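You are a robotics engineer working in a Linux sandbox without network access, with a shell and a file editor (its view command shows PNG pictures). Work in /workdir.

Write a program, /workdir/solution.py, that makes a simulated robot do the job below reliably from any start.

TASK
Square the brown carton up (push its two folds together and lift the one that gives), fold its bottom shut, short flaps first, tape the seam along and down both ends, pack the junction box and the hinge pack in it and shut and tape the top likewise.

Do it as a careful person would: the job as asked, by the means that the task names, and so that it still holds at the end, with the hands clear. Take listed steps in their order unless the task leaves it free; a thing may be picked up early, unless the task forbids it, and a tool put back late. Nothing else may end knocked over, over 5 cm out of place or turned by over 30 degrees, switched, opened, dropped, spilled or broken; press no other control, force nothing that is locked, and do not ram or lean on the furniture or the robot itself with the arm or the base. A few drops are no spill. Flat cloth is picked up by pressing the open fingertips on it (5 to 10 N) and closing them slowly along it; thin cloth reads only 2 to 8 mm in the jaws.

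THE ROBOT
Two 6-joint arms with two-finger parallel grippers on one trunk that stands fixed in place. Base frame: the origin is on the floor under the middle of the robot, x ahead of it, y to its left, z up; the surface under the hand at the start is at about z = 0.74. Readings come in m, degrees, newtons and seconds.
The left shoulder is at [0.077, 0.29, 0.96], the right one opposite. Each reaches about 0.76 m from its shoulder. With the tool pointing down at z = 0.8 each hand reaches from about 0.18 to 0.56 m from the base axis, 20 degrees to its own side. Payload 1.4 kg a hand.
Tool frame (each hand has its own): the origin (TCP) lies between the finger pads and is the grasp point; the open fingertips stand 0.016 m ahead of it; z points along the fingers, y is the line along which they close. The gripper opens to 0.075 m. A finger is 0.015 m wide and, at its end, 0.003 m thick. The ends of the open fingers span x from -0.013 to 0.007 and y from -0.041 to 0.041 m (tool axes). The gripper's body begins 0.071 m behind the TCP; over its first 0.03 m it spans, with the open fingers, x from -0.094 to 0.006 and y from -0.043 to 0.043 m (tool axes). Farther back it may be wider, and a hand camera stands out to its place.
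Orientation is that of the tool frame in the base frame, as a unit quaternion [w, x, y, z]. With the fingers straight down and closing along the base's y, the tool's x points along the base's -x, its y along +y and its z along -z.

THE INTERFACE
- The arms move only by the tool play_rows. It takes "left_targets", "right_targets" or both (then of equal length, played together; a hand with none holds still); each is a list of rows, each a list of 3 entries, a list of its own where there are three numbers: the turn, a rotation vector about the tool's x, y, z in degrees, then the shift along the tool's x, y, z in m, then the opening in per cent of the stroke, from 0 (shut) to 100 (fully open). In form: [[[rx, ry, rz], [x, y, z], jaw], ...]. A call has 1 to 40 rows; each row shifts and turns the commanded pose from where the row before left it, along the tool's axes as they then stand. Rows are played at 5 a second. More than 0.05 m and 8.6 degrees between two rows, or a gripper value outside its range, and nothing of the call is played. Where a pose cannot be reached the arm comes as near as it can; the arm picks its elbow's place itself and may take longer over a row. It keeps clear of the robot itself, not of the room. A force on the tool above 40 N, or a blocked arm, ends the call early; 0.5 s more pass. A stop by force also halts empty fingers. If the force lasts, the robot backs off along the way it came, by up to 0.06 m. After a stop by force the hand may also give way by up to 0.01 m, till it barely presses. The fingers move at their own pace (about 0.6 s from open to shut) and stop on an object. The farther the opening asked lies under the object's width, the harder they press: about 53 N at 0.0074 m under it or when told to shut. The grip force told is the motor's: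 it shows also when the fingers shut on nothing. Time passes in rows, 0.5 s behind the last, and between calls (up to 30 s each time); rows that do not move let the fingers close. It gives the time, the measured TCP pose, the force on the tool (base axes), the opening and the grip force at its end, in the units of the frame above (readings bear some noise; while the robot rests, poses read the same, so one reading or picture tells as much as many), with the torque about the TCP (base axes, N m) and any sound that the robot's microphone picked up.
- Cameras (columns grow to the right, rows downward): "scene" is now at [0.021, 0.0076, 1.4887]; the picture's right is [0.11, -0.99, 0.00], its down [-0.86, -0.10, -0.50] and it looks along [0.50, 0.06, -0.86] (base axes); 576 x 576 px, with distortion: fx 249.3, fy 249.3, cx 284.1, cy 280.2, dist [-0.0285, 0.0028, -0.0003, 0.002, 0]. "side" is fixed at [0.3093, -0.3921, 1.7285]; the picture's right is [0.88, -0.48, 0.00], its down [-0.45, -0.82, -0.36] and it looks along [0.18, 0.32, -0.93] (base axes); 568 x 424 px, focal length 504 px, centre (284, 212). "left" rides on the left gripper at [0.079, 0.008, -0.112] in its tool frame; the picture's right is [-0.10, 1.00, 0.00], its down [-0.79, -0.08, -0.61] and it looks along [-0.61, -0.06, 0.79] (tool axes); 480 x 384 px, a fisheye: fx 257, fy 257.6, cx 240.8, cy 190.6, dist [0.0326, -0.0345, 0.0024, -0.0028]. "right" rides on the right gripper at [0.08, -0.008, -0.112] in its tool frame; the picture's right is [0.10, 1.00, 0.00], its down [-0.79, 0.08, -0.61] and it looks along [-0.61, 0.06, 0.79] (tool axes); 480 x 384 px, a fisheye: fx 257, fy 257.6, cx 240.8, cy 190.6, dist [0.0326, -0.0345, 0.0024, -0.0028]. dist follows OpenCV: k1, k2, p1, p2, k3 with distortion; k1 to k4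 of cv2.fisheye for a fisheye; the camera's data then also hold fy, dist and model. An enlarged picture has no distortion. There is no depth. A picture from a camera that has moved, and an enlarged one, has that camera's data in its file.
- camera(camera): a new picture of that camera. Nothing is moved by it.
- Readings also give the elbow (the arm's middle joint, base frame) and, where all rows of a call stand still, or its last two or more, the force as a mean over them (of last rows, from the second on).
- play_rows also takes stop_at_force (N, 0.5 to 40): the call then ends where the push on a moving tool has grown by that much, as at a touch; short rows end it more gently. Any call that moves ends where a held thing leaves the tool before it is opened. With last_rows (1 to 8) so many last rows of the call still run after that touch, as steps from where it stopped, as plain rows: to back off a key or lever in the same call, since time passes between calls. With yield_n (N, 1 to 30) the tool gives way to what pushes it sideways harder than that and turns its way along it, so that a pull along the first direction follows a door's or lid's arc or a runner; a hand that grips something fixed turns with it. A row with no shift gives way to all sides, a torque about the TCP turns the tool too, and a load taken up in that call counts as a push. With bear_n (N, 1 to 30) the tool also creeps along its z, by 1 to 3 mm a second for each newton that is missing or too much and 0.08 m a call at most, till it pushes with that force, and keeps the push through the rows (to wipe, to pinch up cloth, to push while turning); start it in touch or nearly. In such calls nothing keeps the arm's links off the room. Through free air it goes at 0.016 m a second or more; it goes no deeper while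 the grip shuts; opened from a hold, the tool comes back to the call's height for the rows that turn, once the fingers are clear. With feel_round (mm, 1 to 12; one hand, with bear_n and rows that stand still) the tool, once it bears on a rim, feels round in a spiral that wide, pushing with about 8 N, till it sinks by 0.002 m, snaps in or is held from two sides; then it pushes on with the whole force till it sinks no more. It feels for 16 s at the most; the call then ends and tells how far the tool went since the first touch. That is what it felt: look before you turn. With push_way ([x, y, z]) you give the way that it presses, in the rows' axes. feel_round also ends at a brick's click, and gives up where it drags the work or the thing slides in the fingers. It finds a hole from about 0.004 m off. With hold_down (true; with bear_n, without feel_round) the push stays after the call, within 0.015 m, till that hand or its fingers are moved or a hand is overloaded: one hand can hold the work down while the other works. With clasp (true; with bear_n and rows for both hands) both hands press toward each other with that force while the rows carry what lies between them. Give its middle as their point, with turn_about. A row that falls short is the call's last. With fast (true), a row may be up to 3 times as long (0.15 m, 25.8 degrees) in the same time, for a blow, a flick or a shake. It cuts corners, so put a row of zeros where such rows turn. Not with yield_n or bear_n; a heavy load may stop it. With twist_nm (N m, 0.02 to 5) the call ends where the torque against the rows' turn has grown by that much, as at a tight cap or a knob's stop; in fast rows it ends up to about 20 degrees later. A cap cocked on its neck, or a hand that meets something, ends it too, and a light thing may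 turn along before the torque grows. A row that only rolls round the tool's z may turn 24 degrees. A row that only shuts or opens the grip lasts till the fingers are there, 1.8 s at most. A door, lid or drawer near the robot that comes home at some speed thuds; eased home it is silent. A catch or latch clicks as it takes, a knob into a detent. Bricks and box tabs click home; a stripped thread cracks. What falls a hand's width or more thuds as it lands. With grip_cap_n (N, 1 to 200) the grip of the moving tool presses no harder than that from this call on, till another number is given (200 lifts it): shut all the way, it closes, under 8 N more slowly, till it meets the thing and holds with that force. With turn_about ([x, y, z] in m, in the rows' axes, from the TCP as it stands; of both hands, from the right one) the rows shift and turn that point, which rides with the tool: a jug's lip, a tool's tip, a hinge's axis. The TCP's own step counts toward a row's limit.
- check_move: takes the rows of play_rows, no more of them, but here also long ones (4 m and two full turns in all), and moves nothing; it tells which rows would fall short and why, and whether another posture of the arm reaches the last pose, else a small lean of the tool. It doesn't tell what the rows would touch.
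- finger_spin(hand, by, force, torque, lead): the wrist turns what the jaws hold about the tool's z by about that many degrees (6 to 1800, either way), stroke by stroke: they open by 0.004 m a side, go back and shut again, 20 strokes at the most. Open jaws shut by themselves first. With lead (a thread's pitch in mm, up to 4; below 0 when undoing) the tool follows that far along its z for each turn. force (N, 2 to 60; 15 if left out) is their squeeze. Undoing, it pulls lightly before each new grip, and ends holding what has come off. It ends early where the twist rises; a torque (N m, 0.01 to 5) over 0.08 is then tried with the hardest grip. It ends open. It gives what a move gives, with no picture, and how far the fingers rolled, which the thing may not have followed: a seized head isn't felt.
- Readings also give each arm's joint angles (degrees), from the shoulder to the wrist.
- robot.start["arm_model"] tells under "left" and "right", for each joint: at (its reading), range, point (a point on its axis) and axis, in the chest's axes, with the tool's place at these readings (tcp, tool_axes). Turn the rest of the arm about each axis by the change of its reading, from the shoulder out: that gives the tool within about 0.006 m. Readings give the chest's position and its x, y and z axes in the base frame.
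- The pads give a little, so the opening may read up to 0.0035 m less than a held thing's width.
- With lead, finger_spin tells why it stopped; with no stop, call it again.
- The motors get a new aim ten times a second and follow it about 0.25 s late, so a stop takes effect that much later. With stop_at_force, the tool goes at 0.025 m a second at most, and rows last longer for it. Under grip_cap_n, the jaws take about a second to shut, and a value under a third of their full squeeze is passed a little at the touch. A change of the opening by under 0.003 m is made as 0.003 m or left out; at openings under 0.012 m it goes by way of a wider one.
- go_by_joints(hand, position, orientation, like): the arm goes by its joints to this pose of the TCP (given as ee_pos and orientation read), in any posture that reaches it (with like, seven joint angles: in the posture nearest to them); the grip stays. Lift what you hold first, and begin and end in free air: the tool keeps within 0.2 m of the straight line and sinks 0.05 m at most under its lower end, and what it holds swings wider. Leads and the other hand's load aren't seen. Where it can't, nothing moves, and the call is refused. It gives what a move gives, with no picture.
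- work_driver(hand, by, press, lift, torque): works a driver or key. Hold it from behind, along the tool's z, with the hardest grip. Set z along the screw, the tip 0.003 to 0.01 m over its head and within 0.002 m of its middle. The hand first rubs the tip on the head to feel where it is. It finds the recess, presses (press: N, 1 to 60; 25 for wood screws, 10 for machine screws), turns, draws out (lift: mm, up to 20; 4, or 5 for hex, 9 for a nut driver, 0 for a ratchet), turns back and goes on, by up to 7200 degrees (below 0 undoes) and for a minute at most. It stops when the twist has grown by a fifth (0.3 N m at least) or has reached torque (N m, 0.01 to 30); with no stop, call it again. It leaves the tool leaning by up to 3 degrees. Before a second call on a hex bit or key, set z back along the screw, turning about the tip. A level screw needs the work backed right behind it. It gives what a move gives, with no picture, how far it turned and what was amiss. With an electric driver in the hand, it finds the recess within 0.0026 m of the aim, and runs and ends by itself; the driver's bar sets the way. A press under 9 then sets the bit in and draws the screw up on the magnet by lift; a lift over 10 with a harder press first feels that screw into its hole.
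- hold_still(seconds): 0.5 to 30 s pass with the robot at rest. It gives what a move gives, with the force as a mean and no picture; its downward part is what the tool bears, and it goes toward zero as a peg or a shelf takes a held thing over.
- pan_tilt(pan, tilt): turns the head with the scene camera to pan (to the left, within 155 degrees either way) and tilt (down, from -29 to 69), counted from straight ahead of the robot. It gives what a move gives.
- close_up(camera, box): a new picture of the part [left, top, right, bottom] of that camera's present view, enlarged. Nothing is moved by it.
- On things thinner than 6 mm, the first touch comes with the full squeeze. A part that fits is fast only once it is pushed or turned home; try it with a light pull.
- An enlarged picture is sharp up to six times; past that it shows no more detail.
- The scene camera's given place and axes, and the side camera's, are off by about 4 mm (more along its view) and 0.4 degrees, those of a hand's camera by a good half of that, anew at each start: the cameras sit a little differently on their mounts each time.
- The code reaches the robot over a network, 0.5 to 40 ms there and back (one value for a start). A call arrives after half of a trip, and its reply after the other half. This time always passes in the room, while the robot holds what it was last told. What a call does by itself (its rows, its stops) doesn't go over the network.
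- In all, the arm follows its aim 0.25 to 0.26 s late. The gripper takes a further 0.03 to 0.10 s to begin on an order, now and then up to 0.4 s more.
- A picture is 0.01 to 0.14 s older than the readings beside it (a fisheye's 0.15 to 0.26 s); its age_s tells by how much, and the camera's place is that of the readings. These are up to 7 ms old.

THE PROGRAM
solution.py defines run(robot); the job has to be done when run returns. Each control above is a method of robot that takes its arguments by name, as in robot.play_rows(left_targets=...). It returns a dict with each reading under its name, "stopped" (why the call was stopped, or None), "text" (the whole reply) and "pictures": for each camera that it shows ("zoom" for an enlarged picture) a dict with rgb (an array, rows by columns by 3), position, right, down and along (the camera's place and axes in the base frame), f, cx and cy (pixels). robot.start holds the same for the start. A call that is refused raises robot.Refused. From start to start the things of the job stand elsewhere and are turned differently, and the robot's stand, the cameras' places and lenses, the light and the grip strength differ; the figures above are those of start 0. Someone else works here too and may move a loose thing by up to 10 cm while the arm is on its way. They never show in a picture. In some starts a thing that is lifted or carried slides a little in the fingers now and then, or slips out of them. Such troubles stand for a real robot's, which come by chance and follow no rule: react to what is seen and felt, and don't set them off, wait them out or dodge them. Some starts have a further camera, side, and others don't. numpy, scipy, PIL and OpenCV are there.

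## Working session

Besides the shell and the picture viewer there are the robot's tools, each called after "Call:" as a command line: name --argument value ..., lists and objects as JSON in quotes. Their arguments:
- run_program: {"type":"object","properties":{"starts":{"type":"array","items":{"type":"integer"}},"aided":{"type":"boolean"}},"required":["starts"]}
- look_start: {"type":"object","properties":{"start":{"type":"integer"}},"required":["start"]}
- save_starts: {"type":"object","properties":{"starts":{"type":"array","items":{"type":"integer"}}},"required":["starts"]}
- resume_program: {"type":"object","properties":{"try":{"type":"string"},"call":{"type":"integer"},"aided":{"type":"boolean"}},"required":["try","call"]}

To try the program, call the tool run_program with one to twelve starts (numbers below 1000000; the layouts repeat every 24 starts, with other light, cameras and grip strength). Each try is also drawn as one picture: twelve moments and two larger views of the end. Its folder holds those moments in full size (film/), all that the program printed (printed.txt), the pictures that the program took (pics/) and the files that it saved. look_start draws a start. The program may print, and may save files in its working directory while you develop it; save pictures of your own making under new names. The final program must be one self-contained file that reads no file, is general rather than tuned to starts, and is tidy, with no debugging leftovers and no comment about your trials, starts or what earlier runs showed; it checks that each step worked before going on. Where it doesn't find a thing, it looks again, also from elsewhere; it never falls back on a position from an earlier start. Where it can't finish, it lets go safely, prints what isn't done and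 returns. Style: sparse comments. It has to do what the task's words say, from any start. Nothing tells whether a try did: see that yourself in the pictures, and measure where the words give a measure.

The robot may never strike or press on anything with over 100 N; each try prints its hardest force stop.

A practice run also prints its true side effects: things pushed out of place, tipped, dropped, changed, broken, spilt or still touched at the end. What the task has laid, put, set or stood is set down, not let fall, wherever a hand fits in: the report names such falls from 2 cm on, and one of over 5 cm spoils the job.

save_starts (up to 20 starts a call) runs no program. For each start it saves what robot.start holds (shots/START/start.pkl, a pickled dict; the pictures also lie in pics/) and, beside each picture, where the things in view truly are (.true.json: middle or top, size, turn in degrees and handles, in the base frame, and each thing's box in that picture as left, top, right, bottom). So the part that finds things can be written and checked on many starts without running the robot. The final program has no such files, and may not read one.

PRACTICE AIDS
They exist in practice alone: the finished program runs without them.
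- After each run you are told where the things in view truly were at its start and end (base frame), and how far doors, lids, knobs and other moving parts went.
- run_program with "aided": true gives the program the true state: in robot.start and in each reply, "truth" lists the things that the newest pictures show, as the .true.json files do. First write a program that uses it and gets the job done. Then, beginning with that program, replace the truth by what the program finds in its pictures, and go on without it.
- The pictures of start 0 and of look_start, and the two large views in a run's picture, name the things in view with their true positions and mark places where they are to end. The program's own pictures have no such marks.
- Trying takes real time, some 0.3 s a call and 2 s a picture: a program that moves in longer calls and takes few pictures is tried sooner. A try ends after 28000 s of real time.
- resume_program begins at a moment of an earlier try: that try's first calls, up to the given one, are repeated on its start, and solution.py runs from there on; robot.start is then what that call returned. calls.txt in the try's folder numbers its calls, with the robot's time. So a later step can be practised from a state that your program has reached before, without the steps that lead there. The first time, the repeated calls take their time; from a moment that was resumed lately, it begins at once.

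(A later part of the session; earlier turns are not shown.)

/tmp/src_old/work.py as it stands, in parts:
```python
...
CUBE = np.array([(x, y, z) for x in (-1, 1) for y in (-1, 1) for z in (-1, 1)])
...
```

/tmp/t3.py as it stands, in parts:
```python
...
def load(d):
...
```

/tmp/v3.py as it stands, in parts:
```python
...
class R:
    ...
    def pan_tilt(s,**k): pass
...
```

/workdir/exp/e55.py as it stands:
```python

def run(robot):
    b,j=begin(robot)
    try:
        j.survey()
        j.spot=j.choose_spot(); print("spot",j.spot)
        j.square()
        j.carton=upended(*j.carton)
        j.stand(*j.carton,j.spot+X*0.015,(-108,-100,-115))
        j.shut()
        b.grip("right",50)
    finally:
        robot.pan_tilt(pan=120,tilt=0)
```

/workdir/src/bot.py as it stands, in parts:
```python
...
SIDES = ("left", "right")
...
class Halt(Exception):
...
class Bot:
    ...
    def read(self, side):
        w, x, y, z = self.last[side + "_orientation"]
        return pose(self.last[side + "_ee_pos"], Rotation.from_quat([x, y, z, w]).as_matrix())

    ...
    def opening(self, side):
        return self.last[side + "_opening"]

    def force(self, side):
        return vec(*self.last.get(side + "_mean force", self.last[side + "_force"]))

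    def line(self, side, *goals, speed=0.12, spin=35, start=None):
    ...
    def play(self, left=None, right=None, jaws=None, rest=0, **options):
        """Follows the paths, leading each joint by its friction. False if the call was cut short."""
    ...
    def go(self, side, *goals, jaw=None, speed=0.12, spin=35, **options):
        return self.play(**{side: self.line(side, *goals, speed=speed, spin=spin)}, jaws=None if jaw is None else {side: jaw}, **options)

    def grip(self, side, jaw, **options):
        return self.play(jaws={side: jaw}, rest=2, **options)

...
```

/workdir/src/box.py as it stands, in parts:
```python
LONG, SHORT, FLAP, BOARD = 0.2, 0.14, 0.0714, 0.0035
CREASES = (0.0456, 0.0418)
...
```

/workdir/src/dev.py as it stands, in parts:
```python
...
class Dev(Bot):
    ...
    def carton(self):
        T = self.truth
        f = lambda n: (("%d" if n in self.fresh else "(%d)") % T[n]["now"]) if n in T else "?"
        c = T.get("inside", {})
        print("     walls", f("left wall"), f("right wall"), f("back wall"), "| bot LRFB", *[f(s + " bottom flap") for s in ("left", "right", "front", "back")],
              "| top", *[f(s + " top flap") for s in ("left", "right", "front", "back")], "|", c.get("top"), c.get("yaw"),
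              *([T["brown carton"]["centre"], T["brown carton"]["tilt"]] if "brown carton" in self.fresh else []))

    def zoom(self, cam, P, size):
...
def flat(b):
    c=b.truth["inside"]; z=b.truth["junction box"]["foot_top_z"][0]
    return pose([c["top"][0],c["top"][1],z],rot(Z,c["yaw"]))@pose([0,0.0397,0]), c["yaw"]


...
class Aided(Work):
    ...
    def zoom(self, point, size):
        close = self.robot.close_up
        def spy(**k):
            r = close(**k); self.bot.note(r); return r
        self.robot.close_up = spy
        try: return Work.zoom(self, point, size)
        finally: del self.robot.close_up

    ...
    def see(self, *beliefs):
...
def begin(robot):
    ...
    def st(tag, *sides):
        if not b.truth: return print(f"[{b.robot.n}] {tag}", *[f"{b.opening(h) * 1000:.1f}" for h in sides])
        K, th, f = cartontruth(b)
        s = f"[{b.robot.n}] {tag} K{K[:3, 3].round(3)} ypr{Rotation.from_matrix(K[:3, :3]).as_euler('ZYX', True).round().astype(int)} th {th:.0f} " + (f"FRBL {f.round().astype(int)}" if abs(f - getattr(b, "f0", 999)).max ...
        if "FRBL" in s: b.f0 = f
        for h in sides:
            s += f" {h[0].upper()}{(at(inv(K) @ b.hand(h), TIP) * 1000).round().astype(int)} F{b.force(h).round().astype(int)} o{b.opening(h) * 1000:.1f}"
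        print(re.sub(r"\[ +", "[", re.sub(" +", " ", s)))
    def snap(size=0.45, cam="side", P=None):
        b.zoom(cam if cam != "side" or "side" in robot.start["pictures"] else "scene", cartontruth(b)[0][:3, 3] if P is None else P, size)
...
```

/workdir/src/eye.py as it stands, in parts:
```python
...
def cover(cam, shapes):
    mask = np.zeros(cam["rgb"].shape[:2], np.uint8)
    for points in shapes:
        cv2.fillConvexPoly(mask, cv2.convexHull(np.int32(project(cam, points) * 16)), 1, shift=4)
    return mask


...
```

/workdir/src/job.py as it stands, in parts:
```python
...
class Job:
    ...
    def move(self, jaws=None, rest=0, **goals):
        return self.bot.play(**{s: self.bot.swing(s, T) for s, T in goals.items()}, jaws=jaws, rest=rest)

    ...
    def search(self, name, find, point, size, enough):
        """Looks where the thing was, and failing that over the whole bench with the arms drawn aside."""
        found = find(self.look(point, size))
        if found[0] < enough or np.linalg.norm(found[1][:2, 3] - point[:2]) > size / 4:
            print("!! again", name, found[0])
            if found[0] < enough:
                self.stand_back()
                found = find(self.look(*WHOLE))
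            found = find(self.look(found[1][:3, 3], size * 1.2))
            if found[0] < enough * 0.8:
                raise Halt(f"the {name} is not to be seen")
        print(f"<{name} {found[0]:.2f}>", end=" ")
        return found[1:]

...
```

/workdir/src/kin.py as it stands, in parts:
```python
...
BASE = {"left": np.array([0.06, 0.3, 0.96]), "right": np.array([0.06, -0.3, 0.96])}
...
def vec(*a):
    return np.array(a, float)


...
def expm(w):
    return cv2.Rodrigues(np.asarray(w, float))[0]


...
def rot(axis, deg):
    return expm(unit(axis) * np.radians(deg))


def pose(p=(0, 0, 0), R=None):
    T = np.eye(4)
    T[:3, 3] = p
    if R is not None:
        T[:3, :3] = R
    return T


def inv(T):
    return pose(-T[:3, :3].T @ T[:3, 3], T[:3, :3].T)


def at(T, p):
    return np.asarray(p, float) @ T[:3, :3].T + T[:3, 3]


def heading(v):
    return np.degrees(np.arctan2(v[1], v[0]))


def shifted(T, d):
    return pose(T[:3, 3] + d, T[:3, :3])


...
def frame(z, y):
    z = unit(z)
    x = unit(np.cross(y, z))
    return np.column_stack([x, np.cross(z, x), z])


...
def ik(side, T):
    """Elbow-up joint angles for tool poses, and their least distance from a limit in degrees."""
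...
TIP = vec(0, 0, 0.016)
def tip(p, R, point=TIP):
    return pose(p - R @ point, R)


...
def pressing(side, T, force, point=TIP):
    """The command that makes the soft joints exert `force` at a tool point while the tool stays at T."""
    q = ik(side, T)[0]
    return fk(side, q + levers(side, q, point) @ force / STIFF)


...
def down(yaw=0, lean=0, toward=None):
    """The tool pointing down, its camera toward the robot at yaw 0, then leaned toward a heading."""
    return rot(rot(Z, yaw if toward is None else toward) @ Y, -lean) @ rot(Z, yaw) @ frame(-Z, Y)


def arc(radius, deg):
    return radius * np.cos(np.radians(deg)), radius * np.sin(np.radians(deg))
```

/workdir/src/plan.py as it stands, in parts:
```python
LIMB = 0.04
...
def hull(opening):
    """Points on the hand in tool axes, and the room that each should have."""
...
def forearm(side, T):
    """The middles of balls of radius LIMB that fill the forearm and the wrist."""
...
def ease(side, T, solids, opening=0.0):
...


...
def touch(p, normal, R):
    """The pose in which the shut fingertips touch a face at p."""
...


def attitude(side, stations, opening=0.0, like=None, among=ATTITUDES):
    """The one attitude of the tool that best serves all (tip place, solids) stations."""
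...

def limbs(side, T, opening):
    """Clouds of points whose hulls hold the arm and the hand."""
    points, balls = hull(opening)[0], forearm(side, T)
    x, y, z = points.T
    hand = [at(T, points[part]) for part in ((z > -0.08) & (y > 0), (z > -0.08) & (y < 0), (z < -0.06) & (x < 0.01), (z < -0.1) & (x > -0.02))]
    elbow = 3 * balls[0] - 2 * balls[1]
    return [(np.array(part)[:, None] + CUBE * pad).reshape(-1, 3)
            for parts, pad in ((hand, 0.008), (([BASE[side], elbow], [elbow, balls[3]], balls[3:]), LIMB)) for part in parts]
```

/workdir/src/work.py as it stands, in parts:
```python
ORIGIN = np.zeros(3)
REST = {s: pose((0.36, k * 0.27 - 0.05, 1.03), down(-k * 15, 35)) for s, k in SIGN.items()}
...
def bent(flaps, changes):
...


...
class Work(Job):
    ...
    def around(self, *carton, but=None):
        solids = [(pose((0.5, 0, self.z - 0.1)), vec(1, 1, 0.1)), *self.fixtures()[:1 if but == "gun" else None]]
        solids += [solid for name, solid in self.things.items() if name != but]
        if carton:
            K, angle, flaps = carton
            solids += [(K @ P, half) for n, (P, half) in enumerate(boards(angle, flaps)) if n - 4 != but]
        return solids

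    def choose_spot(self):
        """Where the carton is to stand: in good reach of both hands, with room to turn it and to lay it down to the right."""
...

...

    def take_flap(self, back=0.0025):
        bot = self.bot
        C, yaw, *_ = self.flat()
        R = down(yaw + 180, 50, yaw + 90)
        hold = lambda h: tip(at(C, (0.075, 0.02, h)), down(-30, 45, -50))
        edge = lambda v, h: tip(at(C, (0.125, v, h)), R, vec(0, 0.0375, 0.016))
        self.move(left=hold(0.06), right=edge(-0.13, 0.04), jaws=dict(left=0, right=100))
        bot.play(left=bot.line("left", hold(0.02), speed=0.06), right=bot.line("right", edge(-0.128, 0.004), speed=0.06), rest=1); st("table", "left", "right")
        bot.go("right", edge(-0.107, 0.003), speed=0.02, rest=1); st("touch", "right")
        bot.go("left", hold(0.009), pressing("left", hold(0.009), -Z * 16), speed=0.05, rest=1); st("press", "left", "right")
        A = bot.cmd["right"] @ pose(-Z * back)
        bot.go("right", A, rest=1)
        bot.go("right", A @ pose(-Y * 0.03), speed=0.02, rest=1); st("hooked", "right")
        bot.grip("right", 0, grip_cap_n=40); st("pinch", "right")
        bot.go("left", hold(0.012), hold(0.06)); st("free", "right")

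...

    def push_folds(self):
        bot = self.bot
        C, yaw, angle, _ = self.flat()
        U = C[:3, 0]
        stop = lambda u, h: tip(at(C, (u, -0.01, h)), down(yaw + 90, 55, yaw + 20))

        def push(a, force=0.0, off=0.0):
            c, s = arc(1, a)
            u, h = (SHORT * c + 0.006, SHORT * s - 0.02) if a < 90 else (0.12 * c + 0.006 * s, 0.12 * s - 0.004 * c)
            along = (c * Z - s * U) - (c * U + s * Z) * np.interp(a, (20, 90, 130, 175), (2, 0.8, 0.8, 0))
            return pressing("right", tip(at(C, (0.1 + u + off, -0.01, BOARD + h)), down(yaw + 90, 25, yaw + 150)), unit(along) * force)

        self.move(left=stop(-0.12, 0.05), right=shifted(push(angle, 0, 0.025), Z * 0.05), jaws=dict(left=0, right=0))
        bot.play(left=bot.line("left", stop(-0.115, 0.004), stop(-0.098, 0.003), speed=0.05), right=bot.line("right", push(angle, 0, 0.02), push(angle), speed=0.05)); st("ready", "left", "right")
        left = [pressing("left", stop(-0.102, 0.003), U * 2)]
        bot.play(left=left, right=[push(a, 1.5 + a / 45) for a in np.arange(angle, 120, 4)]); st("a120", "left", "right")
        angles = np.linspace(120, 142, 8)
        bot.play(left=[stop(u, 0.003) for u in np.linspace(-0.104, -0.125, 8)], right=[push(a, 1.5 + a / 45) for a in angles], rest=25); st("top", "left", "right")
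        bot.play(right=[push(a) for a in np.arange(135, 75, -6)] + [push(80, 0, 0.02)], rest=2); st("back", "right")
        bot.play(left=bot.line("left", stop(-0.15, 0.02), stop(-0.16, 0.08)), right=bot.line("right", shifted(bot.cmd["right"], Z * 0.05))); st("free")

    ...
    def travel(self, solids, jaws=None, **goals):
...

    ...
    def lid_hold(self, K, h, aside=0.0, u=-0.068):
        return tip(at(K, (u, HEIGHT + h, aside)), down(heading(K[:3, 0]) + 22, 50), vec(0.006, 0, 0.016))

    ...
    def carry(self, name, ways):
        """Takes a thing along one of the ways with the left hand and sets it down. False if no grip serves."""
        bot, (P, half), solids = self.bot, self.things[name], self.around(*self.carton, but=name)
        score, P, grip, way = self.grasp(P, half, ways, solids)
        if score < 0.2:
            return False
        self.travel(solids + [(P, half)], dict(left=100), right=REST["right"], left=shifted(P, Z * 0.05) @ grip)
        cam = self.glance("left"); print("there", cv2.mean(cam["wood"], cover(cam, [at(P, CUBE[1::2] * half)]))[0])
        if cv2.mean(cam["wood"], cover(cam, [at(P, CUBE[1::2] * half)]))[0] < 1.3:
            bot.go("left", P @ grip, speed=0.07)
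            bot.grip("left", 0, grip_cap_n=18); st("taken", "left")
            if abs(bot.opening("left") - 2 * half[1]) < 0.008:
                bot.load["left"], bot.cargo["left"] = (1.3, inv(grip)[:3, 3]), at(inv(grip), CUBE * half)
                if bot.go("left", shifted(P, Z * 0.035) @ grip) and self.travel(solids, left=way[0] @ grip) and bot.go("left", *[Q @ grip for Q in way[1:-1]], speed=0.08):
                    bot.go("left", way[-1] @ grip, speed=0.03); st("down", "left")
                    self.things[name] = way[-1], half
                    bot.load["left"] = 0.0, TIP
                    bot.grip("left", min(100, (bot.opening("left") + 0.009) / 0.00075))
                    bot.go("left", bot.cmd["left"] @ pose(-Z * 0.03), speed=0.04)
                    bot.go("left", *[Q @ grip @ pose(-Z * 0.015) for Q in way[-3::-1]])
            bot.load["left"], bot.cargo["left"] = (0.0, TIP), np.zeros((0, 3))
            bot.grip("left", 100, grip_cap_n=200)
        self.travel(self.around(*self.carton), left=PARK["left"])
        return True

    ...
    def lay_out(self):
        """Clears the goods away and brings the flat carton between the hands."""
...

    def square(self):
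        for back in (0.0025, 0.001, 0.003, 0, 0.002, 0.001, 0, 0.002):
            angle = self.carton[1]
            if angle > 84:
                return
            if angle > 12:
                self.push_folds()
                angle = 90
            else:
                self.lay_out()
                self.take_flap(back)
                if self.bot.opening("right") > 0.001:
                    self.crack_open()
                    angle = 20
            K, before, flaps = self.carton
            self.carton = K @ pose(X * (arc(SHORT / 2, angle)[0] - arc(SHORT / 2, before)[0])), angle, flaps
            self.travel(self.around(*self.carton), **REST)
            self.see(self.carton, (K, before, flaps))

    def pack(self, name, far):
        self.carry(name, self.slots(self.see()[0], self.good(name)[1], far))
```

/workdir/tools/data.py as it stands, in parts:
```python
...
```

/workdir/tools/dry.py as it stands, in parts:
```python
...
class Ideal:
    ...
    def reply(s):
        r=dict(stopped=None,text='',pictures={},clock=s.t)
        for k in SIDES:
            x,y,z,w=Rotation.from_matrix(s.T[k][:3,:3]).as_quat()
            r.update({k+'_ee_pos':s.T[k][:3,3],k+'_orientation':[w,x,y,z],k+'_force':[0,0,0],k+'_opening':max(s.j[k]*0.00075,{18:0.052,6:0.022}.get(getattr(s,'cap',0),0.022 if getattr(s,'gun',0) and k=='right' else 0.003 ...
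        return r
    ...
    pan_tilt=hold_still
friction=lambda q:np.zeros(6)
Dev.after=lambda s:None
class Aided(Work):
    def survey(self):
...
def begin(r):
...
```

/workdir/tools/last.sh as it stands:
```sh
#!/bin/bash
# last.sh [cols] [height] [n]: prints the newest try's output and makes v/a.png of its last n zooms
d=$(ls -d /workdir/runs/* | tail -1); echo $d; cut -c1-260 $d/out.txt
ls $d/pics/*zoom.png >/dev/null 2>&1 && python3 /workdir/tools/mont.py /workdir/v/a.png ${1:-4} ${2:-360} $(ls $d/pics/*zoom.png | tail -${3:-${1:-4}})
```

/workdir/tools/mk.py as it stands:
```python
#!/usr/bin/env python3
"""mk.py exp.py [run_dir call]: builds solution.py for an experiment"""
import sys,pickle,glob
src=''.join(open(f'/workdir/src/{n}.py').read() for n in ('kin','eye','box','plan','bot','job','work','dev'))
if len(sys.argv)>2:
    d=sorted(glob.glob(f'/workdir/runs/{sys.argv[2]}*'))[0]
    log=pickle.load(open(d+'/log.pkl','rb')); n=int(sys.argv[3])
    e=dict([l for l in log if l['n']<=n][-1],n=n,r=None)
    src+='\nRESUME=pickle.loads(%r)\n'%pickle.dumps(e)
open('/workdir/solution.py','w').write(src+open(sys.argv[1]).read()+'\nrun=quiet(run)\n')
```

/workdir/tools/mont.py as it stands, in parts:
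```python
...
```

```bash
cd /workdir && python3 - <<'E'
import re
s=open('src/work.py').read()
a=s.index('    def take_flap('); b=s.index('    def push_folds(')
s=s[:a]+'''    def raise_flap(self, push):
        """The upper long flap juts over the lower short one: a pad pushed against its edge takes it up."""
        bot = self.bot
        C, yaw, *_ = self.flat()
        hold = lambda h: tip(at(C, (0.085, 0.03, h)), down(-45, 45, -60))
        pad = vec(0, 0.0375, 0.016)

        def edge(a, force=ORIGIN, gap=0.0):
            c, s = arc(FLAP + gap, a)
            return pressing("right", tip(at(C, (0.13, 0.002 - CREASES[0] - c, s)), down(yaw + 180, 17, yaw + 90), pad), C[:3, :3] @ rot(X, -a) @ force, pad)

        self.travel(self.around(*self.carton), dict(left=0, right=100), left=hold(0.05), right=shifted(edge(0, gap=0.014), Z * 0.035))
        bot.play(left=bot.line("left", hold(0.01), pressing("left", hold(0.01), -Z * 20), speed=0.06), right=bot.line("right", edge(0, -Z, 0.014), speed=0.05)); st("table", *SIDES)
        bot.go("right", edge(0, -Z), edge(0, Y * push), speed=0.04); st("touch", "right")
        bot.play(right=[edge(a, Y * push * (1 - a / 80) + Z * 2) for a in range(0, 41, 4)], rest=10); st("raised", "right")
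        bot.go("right", edge(40), edge(20, gap=0.03), speed=0.06); st("free", "right")

    def crack_open(self):
        """Lifts the upper wall by its raised flap, level, while the left hand holds the left fold down."""
        bot = self.bot
        C, yaw, *_ = self.flat()
        stop = lambda h: tip(at(C, (-0.085, -0.02, h)), down(yaw + 80, 32, -45))

        def hand(u, slant, a, back=0.0):
            c, s = arc(SHORT, a)
            flap = C @ pose((u - SHORT + c, -CREASES[0] - back, 1.5 * BOARD + s), rot(X, -38))
            return flap @ tip(Y * (0.024 - FLAP), frame(rot(Z, slant) @ Y, -Z))

        options = [(u, slant) for u in (0.12, 0.14, 0.16) for slant in range(0, 61, 10)]
        score = np.min([ease("right", np.array([hand(*o, *state) for o in options]), self.around()[1:], 0.067) for state in ((2, 0.04), (2,), (45,))], 0)
        best = options[np.argmax(np.minimum(score, 0.4) - [u + slant / 400 for u, slant in options])]; print("crack", best, score.max().round(2))
        opened = lambda a, force=0.0: pressing("right", hand(*best, a), C[:3, :3] @ rot(Y, -0.7 * a) @ Z * force, ORIGIN)
        bot.go("right", hand(*best, 2, 0.04), jaw=90)
        bot.go("right", opened(2), speed=0.05, rest=1); st("under", "right")
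        bot.grip("right", 0, grip_cap_n=45); st("pinch", "right")
        bot.go("left", bot.hand("left"), shifted(bot.hand("left"), Z * 0.05))
        if bot.opening("right") > 0.001:
            self.move(left=stop(0.05))
            bot.go("left", stop(0.005), speed=0.05)
            bot.go("right", *[opened(a, 3.8) for a in (15, 30, 45)], speed=0.05, rest=2); st("lifted", "right")
            bot.go("right", *[opened(a) for a in (30, 18)], speed=0.06); st("lowered", "right")
        bot.grip("right", 80)
        bot.play(left=bot.line("left", stop(0.06)), right=bot.line("right", shifted(bot.cmd["right"], -C[:3, 1] * 0.04))); st("free")

'''+s[b:]
a=s.index('    def square('); b=s.index('    def pack(')
s=s[:a]+'''    def square(self):
        for push in (4.5, 6, 7.5):
            angle = self.carton[1]
            if angle > 84:
                return
            if angle > 12:
                self.push_folds()
                angle = 90
            else:
                self.lay_out()
                self.raise_flap(push)
                self.crack_open()
                angle = 20
            K, before, flaps = self.carton
            self.carton = K @ pose(X * (arc(SHORT / 2, angle)[0] - arc(SHORT / 2, before)[0])), angle, bent(flaps, {2: -17})
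            self.travel(self.around(*self.carton), **REST)
            self.see(self.carton, (K, before, flaps))
        if self.carton[1] < 84: raise Halt("the carton does not open")

'''+s[b:]
s=s.replace('''down(heading(K[:3, 0]) + 22, 50), vec(0.006, 0, 0.016))''','''down(heading(K[:3, 0]) + 22, np.interp(np.linalg.norm(K[:2, 3] - BASE["left"][:2]), (0.52, 0.56), (50, 60))), vec(0.006, 0, 0.016))''')
s=s.replace('''; print("there", cv2.mean(cam["wood"], cover(cam, [at(P, CUBE[1::2] * half)]))[0])''','').replace(")]))[0] < 1.3:",")]))[0] < 0.35:")
open('src/work.py','w').write(s)
s=open('src/job.py').read()
s=s.replace('''        print(f"<{name} {found[0]:.2f}>", end=" ")\n''','''        if found[0] < enough * 1.1: print(f"<{name} {found[0]:.2f}>", end=" ")\n''')
open('src/job.py','w').write(s)
s=open('tools/dry.py').read()
s=s.replace('''        for k in SIDES:
            for w,p,s.j[k] in a.get(k+'_targets',[]): s.T[k]=s.T[k]@pose(p,expm(np.radians(w)))
''','''        near=1
        for i in range(max(len(a.get(k+'_targets',[])) for k in SIDES)):
            for k in SIDES:
                for w,p,s.j[k] in a.get(k+'_targets',[])[i:i+1]: s.T[k]=s.T[k]@pose(p,expm(np.radians(w)))
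            P=[np.r_[at(s.T[k],hull(s.j[k]*0.00075)[0]),forearm(k,s.T[k])] for k in SIDES]; r=np.r_[np.zeros(len(P[0])-6),[LIMB]*6]
            near=min(near,(np.linalg.norm(P[0][:,None]-P[1],axis=-1)-r-r[:,None]).min())
        if near<0.03: print("HANDS",round(near*1000),[f.name for f in traceback.extract_stack()[-5:-2] if f.name not in('play','go')])
''')
s=s.replace("friction=lambda q:np.zeros(6)","friction=lambda q:np.zeros(6)\nif not os.environ.get('PRESS'): pressing=lambda s,T,*a:T")
open('tools/dry.py','w').write(s)
s=open('src/dev.py').read()
a=s.index('        s = f"[{b.robot.n}] {tag} K'); b=s.index('    def snap')
s=s[:a]+'''        I = lambda v: ",".join(str(int(round(x))) for x in np.ravel(v))
        now = np.r_[K[:3, 3] * 1000, Rotation.from_matrix(K[:3, :3]).as_euler('ZYX', True), th]
        s = f"{b.robot.n} {tag}"
        if abs(now - getattr(b, "k0", 999)).max() > 2.5: s += f" K{I(now[:3])} ypr{I(now[3:6])} a{I(th)}"; b.k0 = now
        if abs(f - getattr(b, "f0", 999)).max() > 2.5: s += " f" + I(f); b.f0 = f
        for h in sides:
            s += f" {h[0].upper()}{I(at(inv(K) @ b.hand(h), TIP) * 1000)} F{I(b.force(h))} o{b.opening(h) * 1000:.0f}"
        print(s)
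'''+s[b:]
open('src/dev.py','w').write(s)
E
python3 tools/dry.py exp/e55.py 0 18 16 1 | cut -c1-1500
```

```text
0 204s cpu 4: spot [ 0.475 -0.04 0.74 ] | grasp 0.73 0 (0, 0, 0) | grasp 0.67 0 (0, 30, 0) | slide 6 {'left': ([-0.14, -0.09], 6), 'right': ([0.0, 0.09], 6)} | HANDS 13 ['raise_flap', 'travel'] | HANDS 14 ['square', 'raise_flap'] | HANDS 7 ['raise_flap'] | HANDS 7 ['square', 'raise_flap'] | HANDS 13 ['raise_flap'] | crack (0.14, 50) 0.38 | stand 0.67 right (0, -45, 1) -18.0 | fold {'left': np.int64(20), 'right': np.int64(8)} | nip 0.8 (20, 12, 0.024) | hold 0.99 [ 0.2 -0.7 -0.6] [-0.9 -0.4 0.2] | roll 0.77 (24, 80) | roll 0.62 (0, 90) | 
18 65s cpu 2: spot [0.385 0. 0.74 ] | grasp 1.0 0 (0, 0, 0) | grasp 1.05 0 (0, 18, 0) | slide 9 {'left': ([-0.14, -0.09], 9), 'right': ([0.0, 0.09], 9)} | HANDS 9 ['raise_flap', 'travel'] | HANDS 9 ['square', 'raise_flap'] | HANDS 9 ['raise_flap'] | HANDS 4 ['square', 'raise_flap'] | HANDS 4 ['raise_flap'] | crack (0.12, 0) -0.6 | !! limit right -8.6 [ 72. 26. 57. -9. 50. -20.] | !! limit right -10.7 [ 63. 27. 57. -19. 47. -33.] | Traceback (most recent call last): | File "/workdir/tools/dry.py", line 53, in <module> | try: run(R) | ~~~^^^ | File "<string>", line 7, in run | File "<string>", line 1377, in square | File "<string>", line 942, in crack_open | File "<string>", line 593, in go | File "<string>", line 559, in play | Halt: out of reach | | 
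16 209s cpu 12: spot [ 0.515 -0.07 0.741] | grasp 1.13 0 (0, 42, 0) | grasp -0.78 0 (-0.024, 60, 0) | draw right 1.69 [ 0. -0.016 0.016] | grasp 0.74 0 (-0.012, 48, 0) | slide 20 {'right': ([0.0, 0.0], 20)} | !! limit left -1.6 [-41. 77. -59. 28. 13. -2.] | HANDS 18 ['raise_flap', 'travel'] | !! limit left -0.7 [-41. 81. -59. 24. 13. -2.] | HANDS 18 ['square', 'raise_flap'] | HANDS 10 ['raise_flap'] | HANDS 10 ['square', 'raise_flap'] | HANDS 15 ['raise_flap'] | crack (0.14, 30) 0.47 | !! limit left -1.4 [-41. 75. -59. 29. 13. -2.] | stand 0.46 right (0.025, -45, 1) -25.0 | fold {'left': np.int64(40), 'right': np.int64(8)} | nip 0.8 (20, 12, 0.024) | hold 0.73 [ 0. -1. -0.2] [-0.7 0.1 -0.7] | roll 0.88 (0, 80) | roll 0.76 (0, 85) | !! limit left -17.4 [-19. 57. -59. 65. 56. 60.] | Traceback (most recent call last): | File "/workdir/tools/dry.py", line 53, in <module> | try: run(R) | ~~~^^^ | File "<string>", line 10, in run | File "<string>", line 1233, in shut | File "<string>", line 1209, in roll | File "<string>", line 1219, in straddle | File "<string>", line 997, in travel | File "<string>", line 559, in play | Halt: out of reach | | 
1 88s cpu 2: spot [ 0.515 -0.01 0.741] | grasp 0.99 0 (0, 12, 0) | grasp 1.06 0 (0, 36, 0) | slide 25 {'left': ([-0.14, 0.09], 25), 'right': ([0.0, -0.09], 25)} | HANDS 26 ['raise_flap', 'travel'] | HANDS 26 ['square', 'raise_flap'] | HANDS 16 ['raise_flap'] | HANDS 16 ['square', 'raise_flap'] | HANDS 18 ['raise_flap'] | crack (0.12, 0) 1.48 | !! limit right -16.9 [ -3. 70. -59. 74. -24. -17.] | Traceback (most recent call last): | File "/workdir/tools/dry.py", line 53, in <module> | try: run(R) | ~~~^^^ | File "<string>", line 7, in run | File "<string>", line 1372, in square | File "<string>", line 965, in push_folds | File "<string>",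 line 629, in move | File "<string>", line 559, in play | Halt: out of reach | | 
```

```bash
cd /workdir && python3 - <<'E'
s=open('src/plan.py').read()
s=s.replace('''def limbs(''','''def reaching(side, R, *points):
    """The attitude R, leaned outward no more than it takes to reach the points."""
    axis = np.cross(Z, points[0] - BASE[side])
    return max((rot(axis, lean) @ R for lean in range(0, 40, 4)), key=lambda R: min(10, *(ik(side, tip(p, R))[1] for p in points)))


def body(T):
    return [(T @ pose((-0.044, 0, -0.12)), vec(0.05, 0.045, 0.07)), (T @ pose((-0.035, 0, -0.035)), vec(0.045, 0.06, 0.03))]


def limbs(''')
open('src/plan.py','w').write(s)
s=open('src/work.py').read()
a=s.index('    def raise_flap('); b=s.index('    def push_folds(')
s=s[:a]+'''    def raise_flap(self, top, push):
        """The upper long flap juts over the lower short one: a pad pushed against its edge takes it up."""
        bot, solids = self.bot, self.around(*self.carton)
        C, yaw, *_ = self.flat()
        pad = vec(0, 0.0375, 0.016)

        def edge(a, force=ORIGIN, gap=0.0):
            c, s = arc(FLAP + gap, a)
            return pressing("right", tip(at(C, (0.135, 0.002 - CREASES[0] - c, s)), down(yaw + 180, 17 + a / 4, yaw + 90), pad), C[:3, :3] @ rot(X, -a) @ force, pad)

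        L, score = attitude("left", [(at(C, (0.085, 0.025, h)), solids + body(edge(a))) for h, a in ((0.05, 0), (0.016, 0), (0.016, top))], like=down(-60, 45)); print("hold", score.round(2), L[:, 2].round(1))
        hold = lambda h: touch(at(C, (0.085, 0.025, h)), Z, L)
        self.travel(solids, dict(left=0, right=100), left=hold(0.04), right=shifted(edge(0, gap=0.014), Z * 0.035))
        bot.play(left=bot.line("left", hold(0.01), pressing("left", hold(0.01), -Z * 20), speed=0.06), right=bot.line("right", edge(0, -Z, 0.014), speed=0.05)); st("table", *SIDES)
        bot.go("right", edge(0, -Z), edge(0, Y * push), speed=0.04); st("touch", "right")
        bot.play(right=[edge(a, Y * push * (1 - a / 80) + Z * 2) for a in range(0, top + 1, 4)], rest=10); st("raised", "right")
        bot.go("right", edge(top), edge(top / 2, gap=0.03), speed=0.06); st("free", "right")

    def crack_open(self, push):
        """Lifts the upper wall by its raised flap, level, while the left hand holds the left fold down."""
        bot = self.bot
        C, yaw, *_ = self.flat()
        L = reaching("left", down(yaw + 80, 32, -45), at(C, (-0.085, -0.02, 0.06)))
        stop = lambda h: tip(at(C, (-0.085, -0.02, h)), L)

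        def hand(u, bend, slant, a, back=0.0):
            c, s = arc(SHORT, a)
            flap = C @ pose((u - SHORT + c, -CREASES[0] - back, 1.5 * BOARD + s), rot(X, -bend))
            return flap @ tip(Y * (0.024 - FLAP), frame(rot(Z, slant) @ Y, -Z))

        options = [(u, bend, slant) for u in (0.12, 0.14) for bend in (40, 48, 56, 64) for slant in range(0, 61, 10)]
        score = np.min([ease("right", np.array([hand(*o, *state) for o in options]), self.around()[1:], 0.075) for state in ((2, 0.03), (2,), (45,))], 0)
        best = options[np.argmax(np.minimum(score, 0.3) - np.dot(options, (1, 0.012, 0.002)))]; print("crack", best, score.max().round(2))
        opened = lambda a, force=0.0: pressing("right", hand(*best, a), C[:3, :3] @ rot(Y, -0.7 * a) @ Z * force, ORIGIN)
        self.raise_flap(best[1], push)
        bot.go("right", hand(*best, 2, 0.03))
        bot.go("right", opened(2), speed=0.05, rest=1); st("under", "right")
        bot.grip("right", 0, grip_cap_n=50); st("pinch", "right")
        bot.go("left", bot.hand("left"), shifted(bot.hand("left"), Z * 0.04))
        if bot.opening("right") > 0.001:
            self.move(left=stop(0.05))
            bot.go("left", stop(0.005), speed=0.05)
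            bot.go("right", *[opened(a, 3.8) for a in (15, 30, 45)], speed=0.05, rest=2); st("lifted", "right")
            bot.go("right", *[opened(a) for a in (30, 18)], speed=0.06); st("lowered", "right")
        bot.grip("right", 80)
        bot.play(left=bot.line("left", stop(0.06)), right=bot.line("right", shifted(bot.cmd["right"], -C[:3, 1] * 0.035))); st("free")
        return 0.65 * (12 - best[1])

'''+s[b:]
s=s.replace('''                self.raise_flap(push)
                self.crack_open()
                angle = 20
''','''                self.carton[2][2] = self.crack_open(push)
                angle = 20
''').replace("angle, bent(flaps, {2: -17})","angle, flaps")
s=s.replace('''        stop = lambda u, h: tip(at(C, (u, -0.01, h)), down(yaw + 90, 55, yaw + 20))
''','''        L = reaching("left", down(yaw + 90, 55, yaw + 20), at(C, (-0.1, -0.01, 0.05)))
        R = reaching("right", down(yaw + 90, 25, yaw + 150), at(C, (0.25, -0.01, 0.1)), at(C, (0.1, -0.01, 0.17)))
        stop = lambda u, h: tip(at(C, (u, -0.01, h)), L)
''').replace("BOARD + h)), down(yaw + 90, 25, yaw + 150)), unit","BOARD + h)), R), unit")
open('src/work.py','w').write(s)
E
cat > exp/e56.py <<'E'

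def run(robot):
    b,j=begin(robot)
    try:
        if "RESUME" not in globals():
            j.survey()
            j.spot=j.choose_spot(); print("spot",j.spot)
        j.square()
    except Halt as e: print("HALT",e)
    finally:
        robot.pan_tilt(pan=120,tilt=0)
E
python3 tools/dry.py exp/e56.py 0 18 16 1 | cut -c1-900; python3 tools/mk.py exp/e56.py 096_start0 76
```

```text
0 107s cpu 2: spot [ 0.475 -0.04 0.74 ] | grasp 0.73 0 (0, 0, 0) | grasp 0.67 0 (0, 30, 0) | slide 6 {'left': ([-0.14, -0.09], 6), 'right': ([0.0, 0.09], 6)} | crack (0.12, 48, 0) 2.08 | hold 0.94 [ 0.2 -0.7 -0.6] | HANDS 23 ['raise_flap', 'travel'] | HANDS 22 ['crack_open', 'raise_flap'] | HANDS 20 ['raise_flap'] | HANDS 20 ['crack_open', 'raise_flap'] | HANDS 24 ['crack_open', 'grip'] | HANDS 18 ['crack_open'] | HANDS 23 ['crack_open', 'move'] | 
18 107s cpu 2: spot [0.385 0. 0.74 ] | grasp 1.0 0 (0, 0, 0) | grasp 1.05 0 (0, 18, 0) | slide 9 {'left': ([-0.14, -0.09], 9), 'right': ([0.0, 0.09], 9)} | crack (0.12, 48, 0) 1.34 | hold 1.0 [ 0. -0.8 -0.6] | HANDS 28 ['raise_flap'] | HANDS 28 ['crack_open', 'raise_flap'] | 
16 126s cpu 2: spot [ 0.515 -0.07 0.741] | grasp 1.13 0 (0, 42, 0) | grasp -0.78 0 (-0.024, 60, 0) | draw right 1.69 [ 0. -0.016 0.016] | grasp 0.74 0 (-0.012, 48, 0) | slide 20 {'right': ([0.0, 0.0], 20)} | crack (0.12, 40, 20) 1.99 | hold 0.71 [ 0.4 -0.7 -0.6] | HANDS 24 ['raise_flap', 'travel'] | HANDS 20 ['crack_open', 'raise_flap'] | HANDS 21 ['raise_flap'] | HANDS 21 ['crack_open', 'raise_flap'] | 
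1 87s cpu 2: spot [ 0.515 -0.01 0.741] | grasp 0.99 0 (0, 12, 0) | grasp 1.06 0 (0, 36, 0) | slide 25 {'left': ([-0.14, 0.09], 25), 'right': ([0.0, -0.09], 25)} | crack (0.12, 40, 0) 2.12 | hold 0.64 [ 0.4 -0.7 -0.6] | HANDS 27 ['raise_flap', 'travel'] | HANDS 27 ['crack_open', 'raise_flap'] | HANDS 18 ['raise_flap'] | HANDS 18 ['crack_open', 'raise_flap'] | !! limit right -16.9 [ -3. 70. -59. 74. -24. -17.] | HALT out of reach | 
```

Call:
resume_program --try "runs/096_start0" --call 76 --aided true

```text
start 0: the program ran to its end; ended at 251 s after 64 calls; force stops 0; side effects: none; picture: runs/097_start0/film.png
truly, at the start (base frame, m): junction box middle [0.461, 0.146, 0.761], turned 44.0 degrees; brown carton inside top [0.42, -0.111, 0.813], turned -97.0 degrees; hinge pack middle [0.564, 0.109, 0.757], turned 101.0 degrees; red tape gun middle [0.483, -0.47, 0.769], turned -24.0 degrees; brown carton left bottom flap middle [0.386, -0.077, 0.748], turned to 0.0 degrees (shut 90.0, open 0.0); brown carton right bottom flap middle [0.361, -0.275, 0.744], turned to -0.0 degrees (shut 90.0, open 0.0); brown carton front bottom flap middle [0.378, -0.106, 0.741], turned to 0.0 degrees (shut 90.0, open 0.0); brown carton right wall middle [0.438, -0.285, 0.744], turned to 2.0 degrees (shut 90.0, open 0.0); brown carton left wall middle [0.463, -0.086, 0.748], turned to 2.0 degrees (shut 90.0, open 0.0); brown carton back bottom flap middle [0.361, -0.245, 0.75], turned to 0.0 degrees (shut 90.0, open 0.0); brown carton back wall middle [0.442, -0.255, 0.75], turned to 178.0 degrees (shut 90.0, open 0.0); brown carton back top flap middle [0.522, -0.265, 0.75], turned to 0.0 degrees (shut 90.0, open 0.0); brown carton left top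 flap middle [0.54, -0.096, 0.748], turned to 0.0 degrees (shut 90.0, open 0.0); brown carton front top flap middle [0.54, -0.126, 0.741], turned to 0.0 degrees (shut 90.0, open 0.0)
truly, at the end (base frame, m): brown carton middle [0.48, -0.052, 0.741], turned -81.0 degrees; junction box middle [0.515, 0.279, 0.761], turned -2.0 degrees; brown carton inside top [0.44, -0.058, 0.813], turned -81.0 degrees; hinge pack middle [0.629, 0.184, 0.757], turned 168.0 degrees; brown carton back bottom flap middle [0.421, -0.202, 0.75], turned to 0.5 degrees (shut 90.0, open 0.0); brown carton back wall middle [0.501, -0.19, 0.75], turned to 178.0 degrees (shut 90.0, open 0.0); red tape gun middle [0.483, -0.47, 0.769], turned -24.0 degrees; brown carton left bottom flap middle [0.398, -0.034, 0.748], turned to 0.2 degrees (shut 90.0, open 0.0); brown carton back top flap middle [0.581, -0.177, 0.75], turned to 0.1 degrees (shut 90.0, open 0.0); brown carton front bottom flap middle [0.399, -0.064, 0.741], turned to 0.1 degrees (shut 90.0, open 0.0); brown carton left wall middle [0.475, -0.022, 0.748], turned to 2.0 degrees (shut 90.0, open 0.0); brown carton left top flap middle [0.552, -0.01, 0.748], turned to -0.0 degrees (shut 90.0, open 0.0); brown carton front top flap middle [0.56, -0.039, 0.742], turned to 0.4 degrees (shut 90.0, open 0.0)
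truly, parts that move: brown carton left bottom flap turns from 90 (shut) to 0 (open) degrees: 0 at the start, 0 to 0.4 on the way, 0.2 at the end; brown carton right bottom flap turns from 90 (shut) to 0 (open) degrees: -0 at the start, -0.1 to -0 on the way, -0.1 at the end; brown carton front bottom flap turns from 90 (shut) to 0 (open) degrees: 0 at the start, 0 to 0.1 on the way, 0.1 at the end; brown carton right wall turns from 90 (shut) to 0 (open) degrees: 2 at the start, 2 to 4.9 on the way, 2 at the end; brown carton left wall turns from 90 (shut) to 0 (open) degrees: 2 at the start, 2 to 4.9 on the way, 2 at the end; brown carton back bottom flap turns from 90 (shut) to 0 (open) degrees: 0 at the start, -0.1 to 0.7 on the way, 0.5 at the end; brown carton back wall turns from 90 (shut) to 0 (open) degrees: 178 at the start, 175.1 to 178 on the way, 178 at the end; brown carton back top flap turns from 90 (shut) to 0 (open) degrees: 0 at the start, 0 to 0.5 on the way, 0.1 at the end
```

```bash
cd /workdir && tools/last.sh 4 360 4 | head -45
```

```text
/workdir/runs/097_start0
[77] see [ 0.498 -0.133] -84 err [ 0 -2 1] [0 0 0] a 1/2 f [0 0 0 0]/[0 0 0 0]
crack (0.12, 40, 40) 2.27
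hold 0.76 [ 0.2 -0.8 -0.5]
79 table K497,-131,813 ypr-83,0,0 a2 f0,0,0,0,0,0,0,0 L10,13,-70 F-3,4,26 o0 R66,-98,-65 F0,-1,2 o75
80 touch R65,-77,-59 F-5,0,-2 o75
81 raised R62,-44,3 F2,1,-1 o75
82 free R67,-110,-28 F2,1,-1 o75
84 under R51,-80,-31 F-2,0,2 o75
85 pinch R52,-80,-32 F-1,-1,2 o0
88 free K452,-25,813 ypr-79,0,0 a2
[90] see [ 0.452 -0.026] -81 err [ 0 -2 1] [ 0 0 -1] a 1/2 f [0 0 0 0]/[0 0 0 0]
grasp 1.34 0 (0, 36, 0)
95 taken L-151,197,-68 F1,0,2 o49
99 down L-170,218,-68 F0,0,0 o49
[106] see [ 0.451 -0.026] -79 err [-1 -1 1] [0 0 0] a 1/2 f [0 0 0 0]/[0 0 0 0]
slide 11 {'left': ([-0.14, -0.09], 11), 'right': ([0.0, 0.09], 11)}
[111] see [ 0.488 -0.122] -83 err [ 0 -2 1] [0 0 0] a 1/2 f [0 0 0 0]/[0 0 0 0]
[112] see [ 0.488 -0.123] -83 err [ 0 -2 1] [0 0 0] a 1/2 f [0 0 0 0]/[0 0 0 0]
crack (0.12, 40, 40) 2.2
hold 0.96 [ 0.2 -0.7 -0.6]
114 table K487,-120,813 ypr-82,0,0 a2 L12,17,-69 F-4,1,22 o0 R67,-98,-65 F0,0,2 o75
115 touch R65,-77,-59 F-8,-2,-1 o75
116 raised R64,-52,-1 F2,0,-1 o75
117 free R67,-110,-28 F3,2,-2 o75
119 under R50,-82,-32 F-2,1,0 o75
120 pinch R50,-83,-34 F-1,-1,1 o0
123 free
[125] see [ 0.488 -0.122] -83 err [ 0 -1 1] [ 0 0 -1] a 1/2 f [0 0 0 0]/[0 0 0 0]
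[126] see [ 0.488 -0.122] -82 err [ 0 -2 1] [0 0 0] a 1/2 f [0 0 0 0]/[0 0 0 0]
crack (0.12, 40, 40) 2.21
hold 0.95 [ 0.2 -0.7 -0.6]
128 table L10,17,-69 F-4,3,24 o0 R65,-98,-65 F0,-1,2 o75
129 touch R65,-76,-58 F-9,-1,-1 o75
130 raised K490,-121,813 ypr-81,0,0 a2 R62,-50,1 F2,1,-1 o75
131 free R65,-112,-26 F2,0,-2 o75
133 under R49,-83,-31 F-2,0,2 o75
134 pinch R49,-84,-32 F-1,-1,1 o0
137 free
[139] see [ 0.49 -0.122] -82 err [ 0 -2 1] [ 0 0 -1] a 1/2 f [0 0 0 0]/[0 0 0 0]
HALT the carton does not open
```

```bash
cd /workdir && cat > /tmp/t2.py <<'E'
exec(open('/workdir/tools/data.py').read())
for e in pickle.load(open('/workdir/runs/097_start0/log.pkl','rb')):
    if 78<=e['n']<=88:
        r=e['r']; t=e['truth']
        print(e['n'],r['clock'],r['left_ee_pos'],r['left_force'],r['right_ee_pos'],t['back wall']['centre'] if 'back wall' in e['fresh'] else '', t['left top flap']['centre'] if 'left top flap' in e['fresh'] else '')
E
python3 /tmp/t2.py
```

```text
78 112.4 [0.5186, -0.133, 0.7735] [-4.6, 2.8, 0.8] [0.4045, -0.2061, 0.8015] [0.506, -0.2, 0.75] [0.563, -0.022, 0.748]
79 117.1 [0.5118, -0.1281, 0.7452] [-2.7, 4.0, 25.9] [0.4032, -0.2051, 0.7668] [0.505, -0.2, 0.75] [0.563, -0.022, 0.748]
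80 119.4 [0.5121, -0.1282, 0.7452] [-2.0, 3.9, 23.8] [0.4237, -0.2018, 0.7731] [0.506, -0.2, 0.75] [0.563, -0.022, 0.748]
81 124.2 [0.5126, -0.1282, 0.7453] [-3.7, 3.1, 24.1] [0.4532, -0.1958, 0.8345] [0.506, -0.2, 0.75] [0.563, -0.022, 0.748]
82 126.1 [0.5127, -0.1283, 0.7454] [-3.3, 3.3, 25.3] [0.391, -0.2081, 0.8034] [0.507, -0.201, 0.75] [0.563, -0.023, 0.748]
83 128.2 [0.5128, -0.1285, 0.7454] [-3.3, 4.3, 24.2] [0.3742, -0.2113, 0.7839] [0.507, -0.201, 0.75] [0.563, -0.023, 0.748]
84 129.6 [0.5128, -0.1285, 0.7454] [-3.1, 2.4, 25.0] [0.4171, -0.2014, 0.7963] [0.507, -0.201, 0.75] [0.563, -0.023, 0.748]
85 131.1 [0.5129, -0.1285, 0.7454] [-2.8, 2.1, 24.6] [0.4171, -0.2018, 0.7959] [0.507, -0.201, 0.75] [0.563, -0.023, 0.748]
86 134.0 [0.5109, -0.1275, 0.7796] [4.0, -3.0, -3.1] [0.4171, -0.2018, 0.7959] [0.497, -0.197, 0.777] [0.555, -0.021, 0.758]
87 135.5 [0.5066, -0.1249, 0.7762] [4.2, -3.0, -3.3] [0.4203, -0.2015, 0.7979] [0.493, -0.194, 0.762] [0.551, -0.017, 0.779]
88 137.4 [0.4555, 0.0272, 0.8091] [3.2, -2.7, -1.4] [0.3763, -0.2043, 0.7957] [0.464, -0.093, 0.75] [0.51, 0.088, 0.748]
```

```bash
cd /workdir && python3 - <<'E'
s=open('src/work.py').read()
s=s.replace("17 + a / 4","13 + a / 3").replace('-Z * 20), speed=0.06), right=bot.line("right", edge(0, -Z, 0.014)','-Z * 11), speed=0.06), right=bot.line("right", edge(0, -Z * 2, 0.014)')
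s=s.replace('''edge(0, -Z), edge(0, Y * push), speed=0.04); st("touch", "right")''','''edge(0, -Z * 2), edge(0, Y * push - Z * 2), speed=0.04); st("touch", "right")''')
s=s.replace('''        bot.play(right=[edge(a, Y * push * (1 - a / 80) + Z * 2) for a in range(0, top + 1, 4)], rest=10); st("raised", "right")
''','''        lift = [edge(a, Y * push * (1 - a / 80) + Z * a / 20) for a in range(0, top + 1, 4)]
        bot.zoom("right", at(bot.read("right"), pad), 0.07)
        for part in (lift[:2], lift[2:4], lift[4:]):
            bot.go("right", *part, speed=0.03); st("raised", "right"); bot.zoom("right", at(bot.read("right"), pad), 0.07)
''').replace("(4.5, 6, 7.5)","(2, 3)")
open('src/work.py','w').write(s)
E
python3 tools/mk.py exp/e56.py 096_start0 76
```

```text
(no output)
```

Call:
resume_program --try "runs/096_start0" --call 76 --aided true

```text
start 0: the program ran to its end; ended at 173 s after 49 calls; force stops 0; side effects: none; picture: runs/098_start0/film.png
truly, at the start (base frame, m): junction box middle [0.461, 0.146, 0.761], turned 44.0 degrees; brown carton inside top [0.42, -0.111, 0.813], turned -97.0 degrees; hinge pack middle [0.564, 0.109, 0.757], turned 101.0 degrees; red tape gun middle [0.483, -0.47, 0.769], turned -24.0 degrees; brown carton left bottom flap middle [0.386, -0.077, 0.748], turned to 0.0 degrees (shut 90.0, open 0.0); brown carton right bottom flap middle [0.361, -0.275, 0.744], turned to -0.0 degrees (shut 90.0, open 0.0); brown carton front bottom flap middle [0.378, -0.106, 0.741], turned to 0.0 degrees (shut 90.0, open 0.0); brown carton right wall middle [0.438, -0.285, 0.744], turned to 2.0 degrees (shut 90.0, open 0.0); brown carton left wall middle [0.463, -0.086, 0.748], turned to 2.0 degrees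 (shut 90.0, open 0.0); brown carton back bottom flap middle [0.361, -0.245, 0.75], turned to 0.0 degrees (shut 90.0, open 0.0); brown carton back wall middle [0.442, -0.255, 0.75], turned to 178.0 degrees (shut 90.0, open 0.0); brown carton back top flap middle [0.522, -0.265, 0.75], turned to 0.0 degrees (shut 90.0, open 0.0); brown carton left top flap middle [0.54, -0.096, 0.748], turned to 0.0 degrees (shut 90.0, open 0.0); brown carton front top flap middle [0.54, -0.126, 0.741], turned to 0.0 degrees (shut 90.0, open 0.0)
truly, at the end (base frame, m): brown carton middle [0.485, -0.066, 0.741], turned -86.0 degrees; junction box middle [0.515, 0.279, 0.761], turned -2.0 degrees; brown carton inside top [0.445, -0.069, 0.813], turned -86.0 degrees; hinge pack middle [0.612, 0.161, 0.757], turned 165.0 degrees; brown carton back bottom flap middle [0.414, -0.212, 0.75], turned to -0.3 degrees (shut 90.0, open 0.0); brown carton back wall middle [0.495, -0.206, 0.75], turned to 178.0 degrees (shut 90.0, open 0.0); red tape gun middle [0.483, -0.47, 0.769], turned -24.0 degrees; brown carton back top flap middle [0.576, -0.2, 0.75], turned to 0.5 degrees (shut 90.0, open 0.0); brown carton front bottom flap middle [0.404, -0.072, 0.741], turned to 0.0 degrees (shut 90.0, open 0.0); brown carton left bottom flap middle [0.405, -0.042, 0.747], turned to 0.4 degrees (shut 90.0, open 0.0); brown carton left wall middle [0.483, -0.036, 0.748], turned to 2.0 degrees (shut 90.0, open 0.0); brown carton left top flap middle [0.56, -0.031, 0.748], turned to 0.0 degrees (shut 90.0, open 0.0); brown carton front top flap middle [0.566, -0.061, 0.741], turned to 0.1 degrees (shut 90.0, open 0.0)
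truly, parts that move: brown carton left bottom flap turns from 90 (shut) to 0 (open) degrees: 0 at the start, 0 to 0.4 on the way, 0.4 at the end; brown carton right bottom flap turns from 90 (shut) to 0 (open) degrees: -0 at the start, -0 to -0 on the way, -0 at the end; brown carton front bottom flap turns from 90 (shut) to 0 (open) degrees: 0 at the start, 0 to 0 on the way, 0 at the end; brown carton right wall turns from 90 (shut) to 0 (open) degrees: 2 at the start, 2 to 2 on the way, 2 at the end; brown carton left wall turns from 90 (shut) to 0 (open) degrees: 2 at the start, 2 to 2 on the way, 2 at the end; brown carton back bottom flap turns from 90 (shut) to 0 (open) degrees: 0 at the start, -6.4 to 0.5 on the way, -0.3 at the end; brown carton back wall turns from 90 (shut) to 0 (open) degrees: 178 at the start, 178 to 178 on the way, 178 at the end; brown carton back top flap turns from 90 (shut) to 0 (open) degrees: 0 at the start, 0 to 0.5 on the way, 0.5 at the end
```

```bash
cd /workdir && tools/last.sh 5 300 10 | head -45
```

```text
/workdir/runs/098_start0
[77] see [ 0.498 -0.133] -84 err [ 0 -2 1] [0 0 0] a 1/2 f [0 0 0 0]/[0 0 0 0]
crack (0.12, 40, 40) 2.27
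hold 0.75 [ 0.2 -0.8 -0.5]
79 table K497,-131,813 ypr-83,0,0 a2 f0,0,0,0,0,0,0,0 L15,18,-64 F-2,3,16 o0 R66,-101,-69 F0,-1,5 o75
80 touch R64,-77,-63 F-3,0,-1 o75
83 raised R63,-78,-61 F1,2,-2 o75
86 raised f0,0,-4,0,0,0,0,0 R64,-80,-52 F3,2,-3 o75
89 raised f0,0,-1,0,0,0,0,0 R64,-48,1 F2,0,0 o75
92 free R67,-109,-29 F3,1,-1 o75
94 under R51,-81,-31 F-3,-2,3 o75
95 pinch R52,-83,-33 F-1,-1,2 o0
98 free K489,-136,813 ypr-86,0,0 a2
[100] see [ 0.49 -0.137] -87 err [ 0 -1 1] [ 0 0 -1] a 1/2 f [0 0 0 0]/[0 0 0 0]
[101] see [ 0.49 -0.138] -87 err [ 1 -2 1] [ 0 0 -1] a 1/2 f [0 0 0 0]/[0 0 0 0]
crack (0.12, 48, 0) 2.2
hold 0.78 [ 0.4 -0.7 -0.6]
103 table L16,18,-64 F-2,3,14 o0 R66,-101,-69 F0,0,4 o75
104 touch R64,-77,-63 F-4,0,-1 o75
107 raised R63,-78,-60 F0,1,-2 o75
110 raised f0,0,-6,0,0,0,0,0 R63,-78,-52 F2,1,-3 o75
113 raised f0,0,0,0,0,0,0,0 R62,-38,13 F4,1,-1 o75
116 free R67,-106,-21 F2,1,-2 o75
118 under R50,-77,-26 F-1,0,1 o75
119 pinch R50,-77,-27 F-2,-1,2 o0
122 free
[124] see [ 0.49 -0.138] -87 err [ 1 -2 1] [ 0 0 -1] a 1/2 f [0 0 0 0]/[0 0 0 0]
HALT the carton does not open
```

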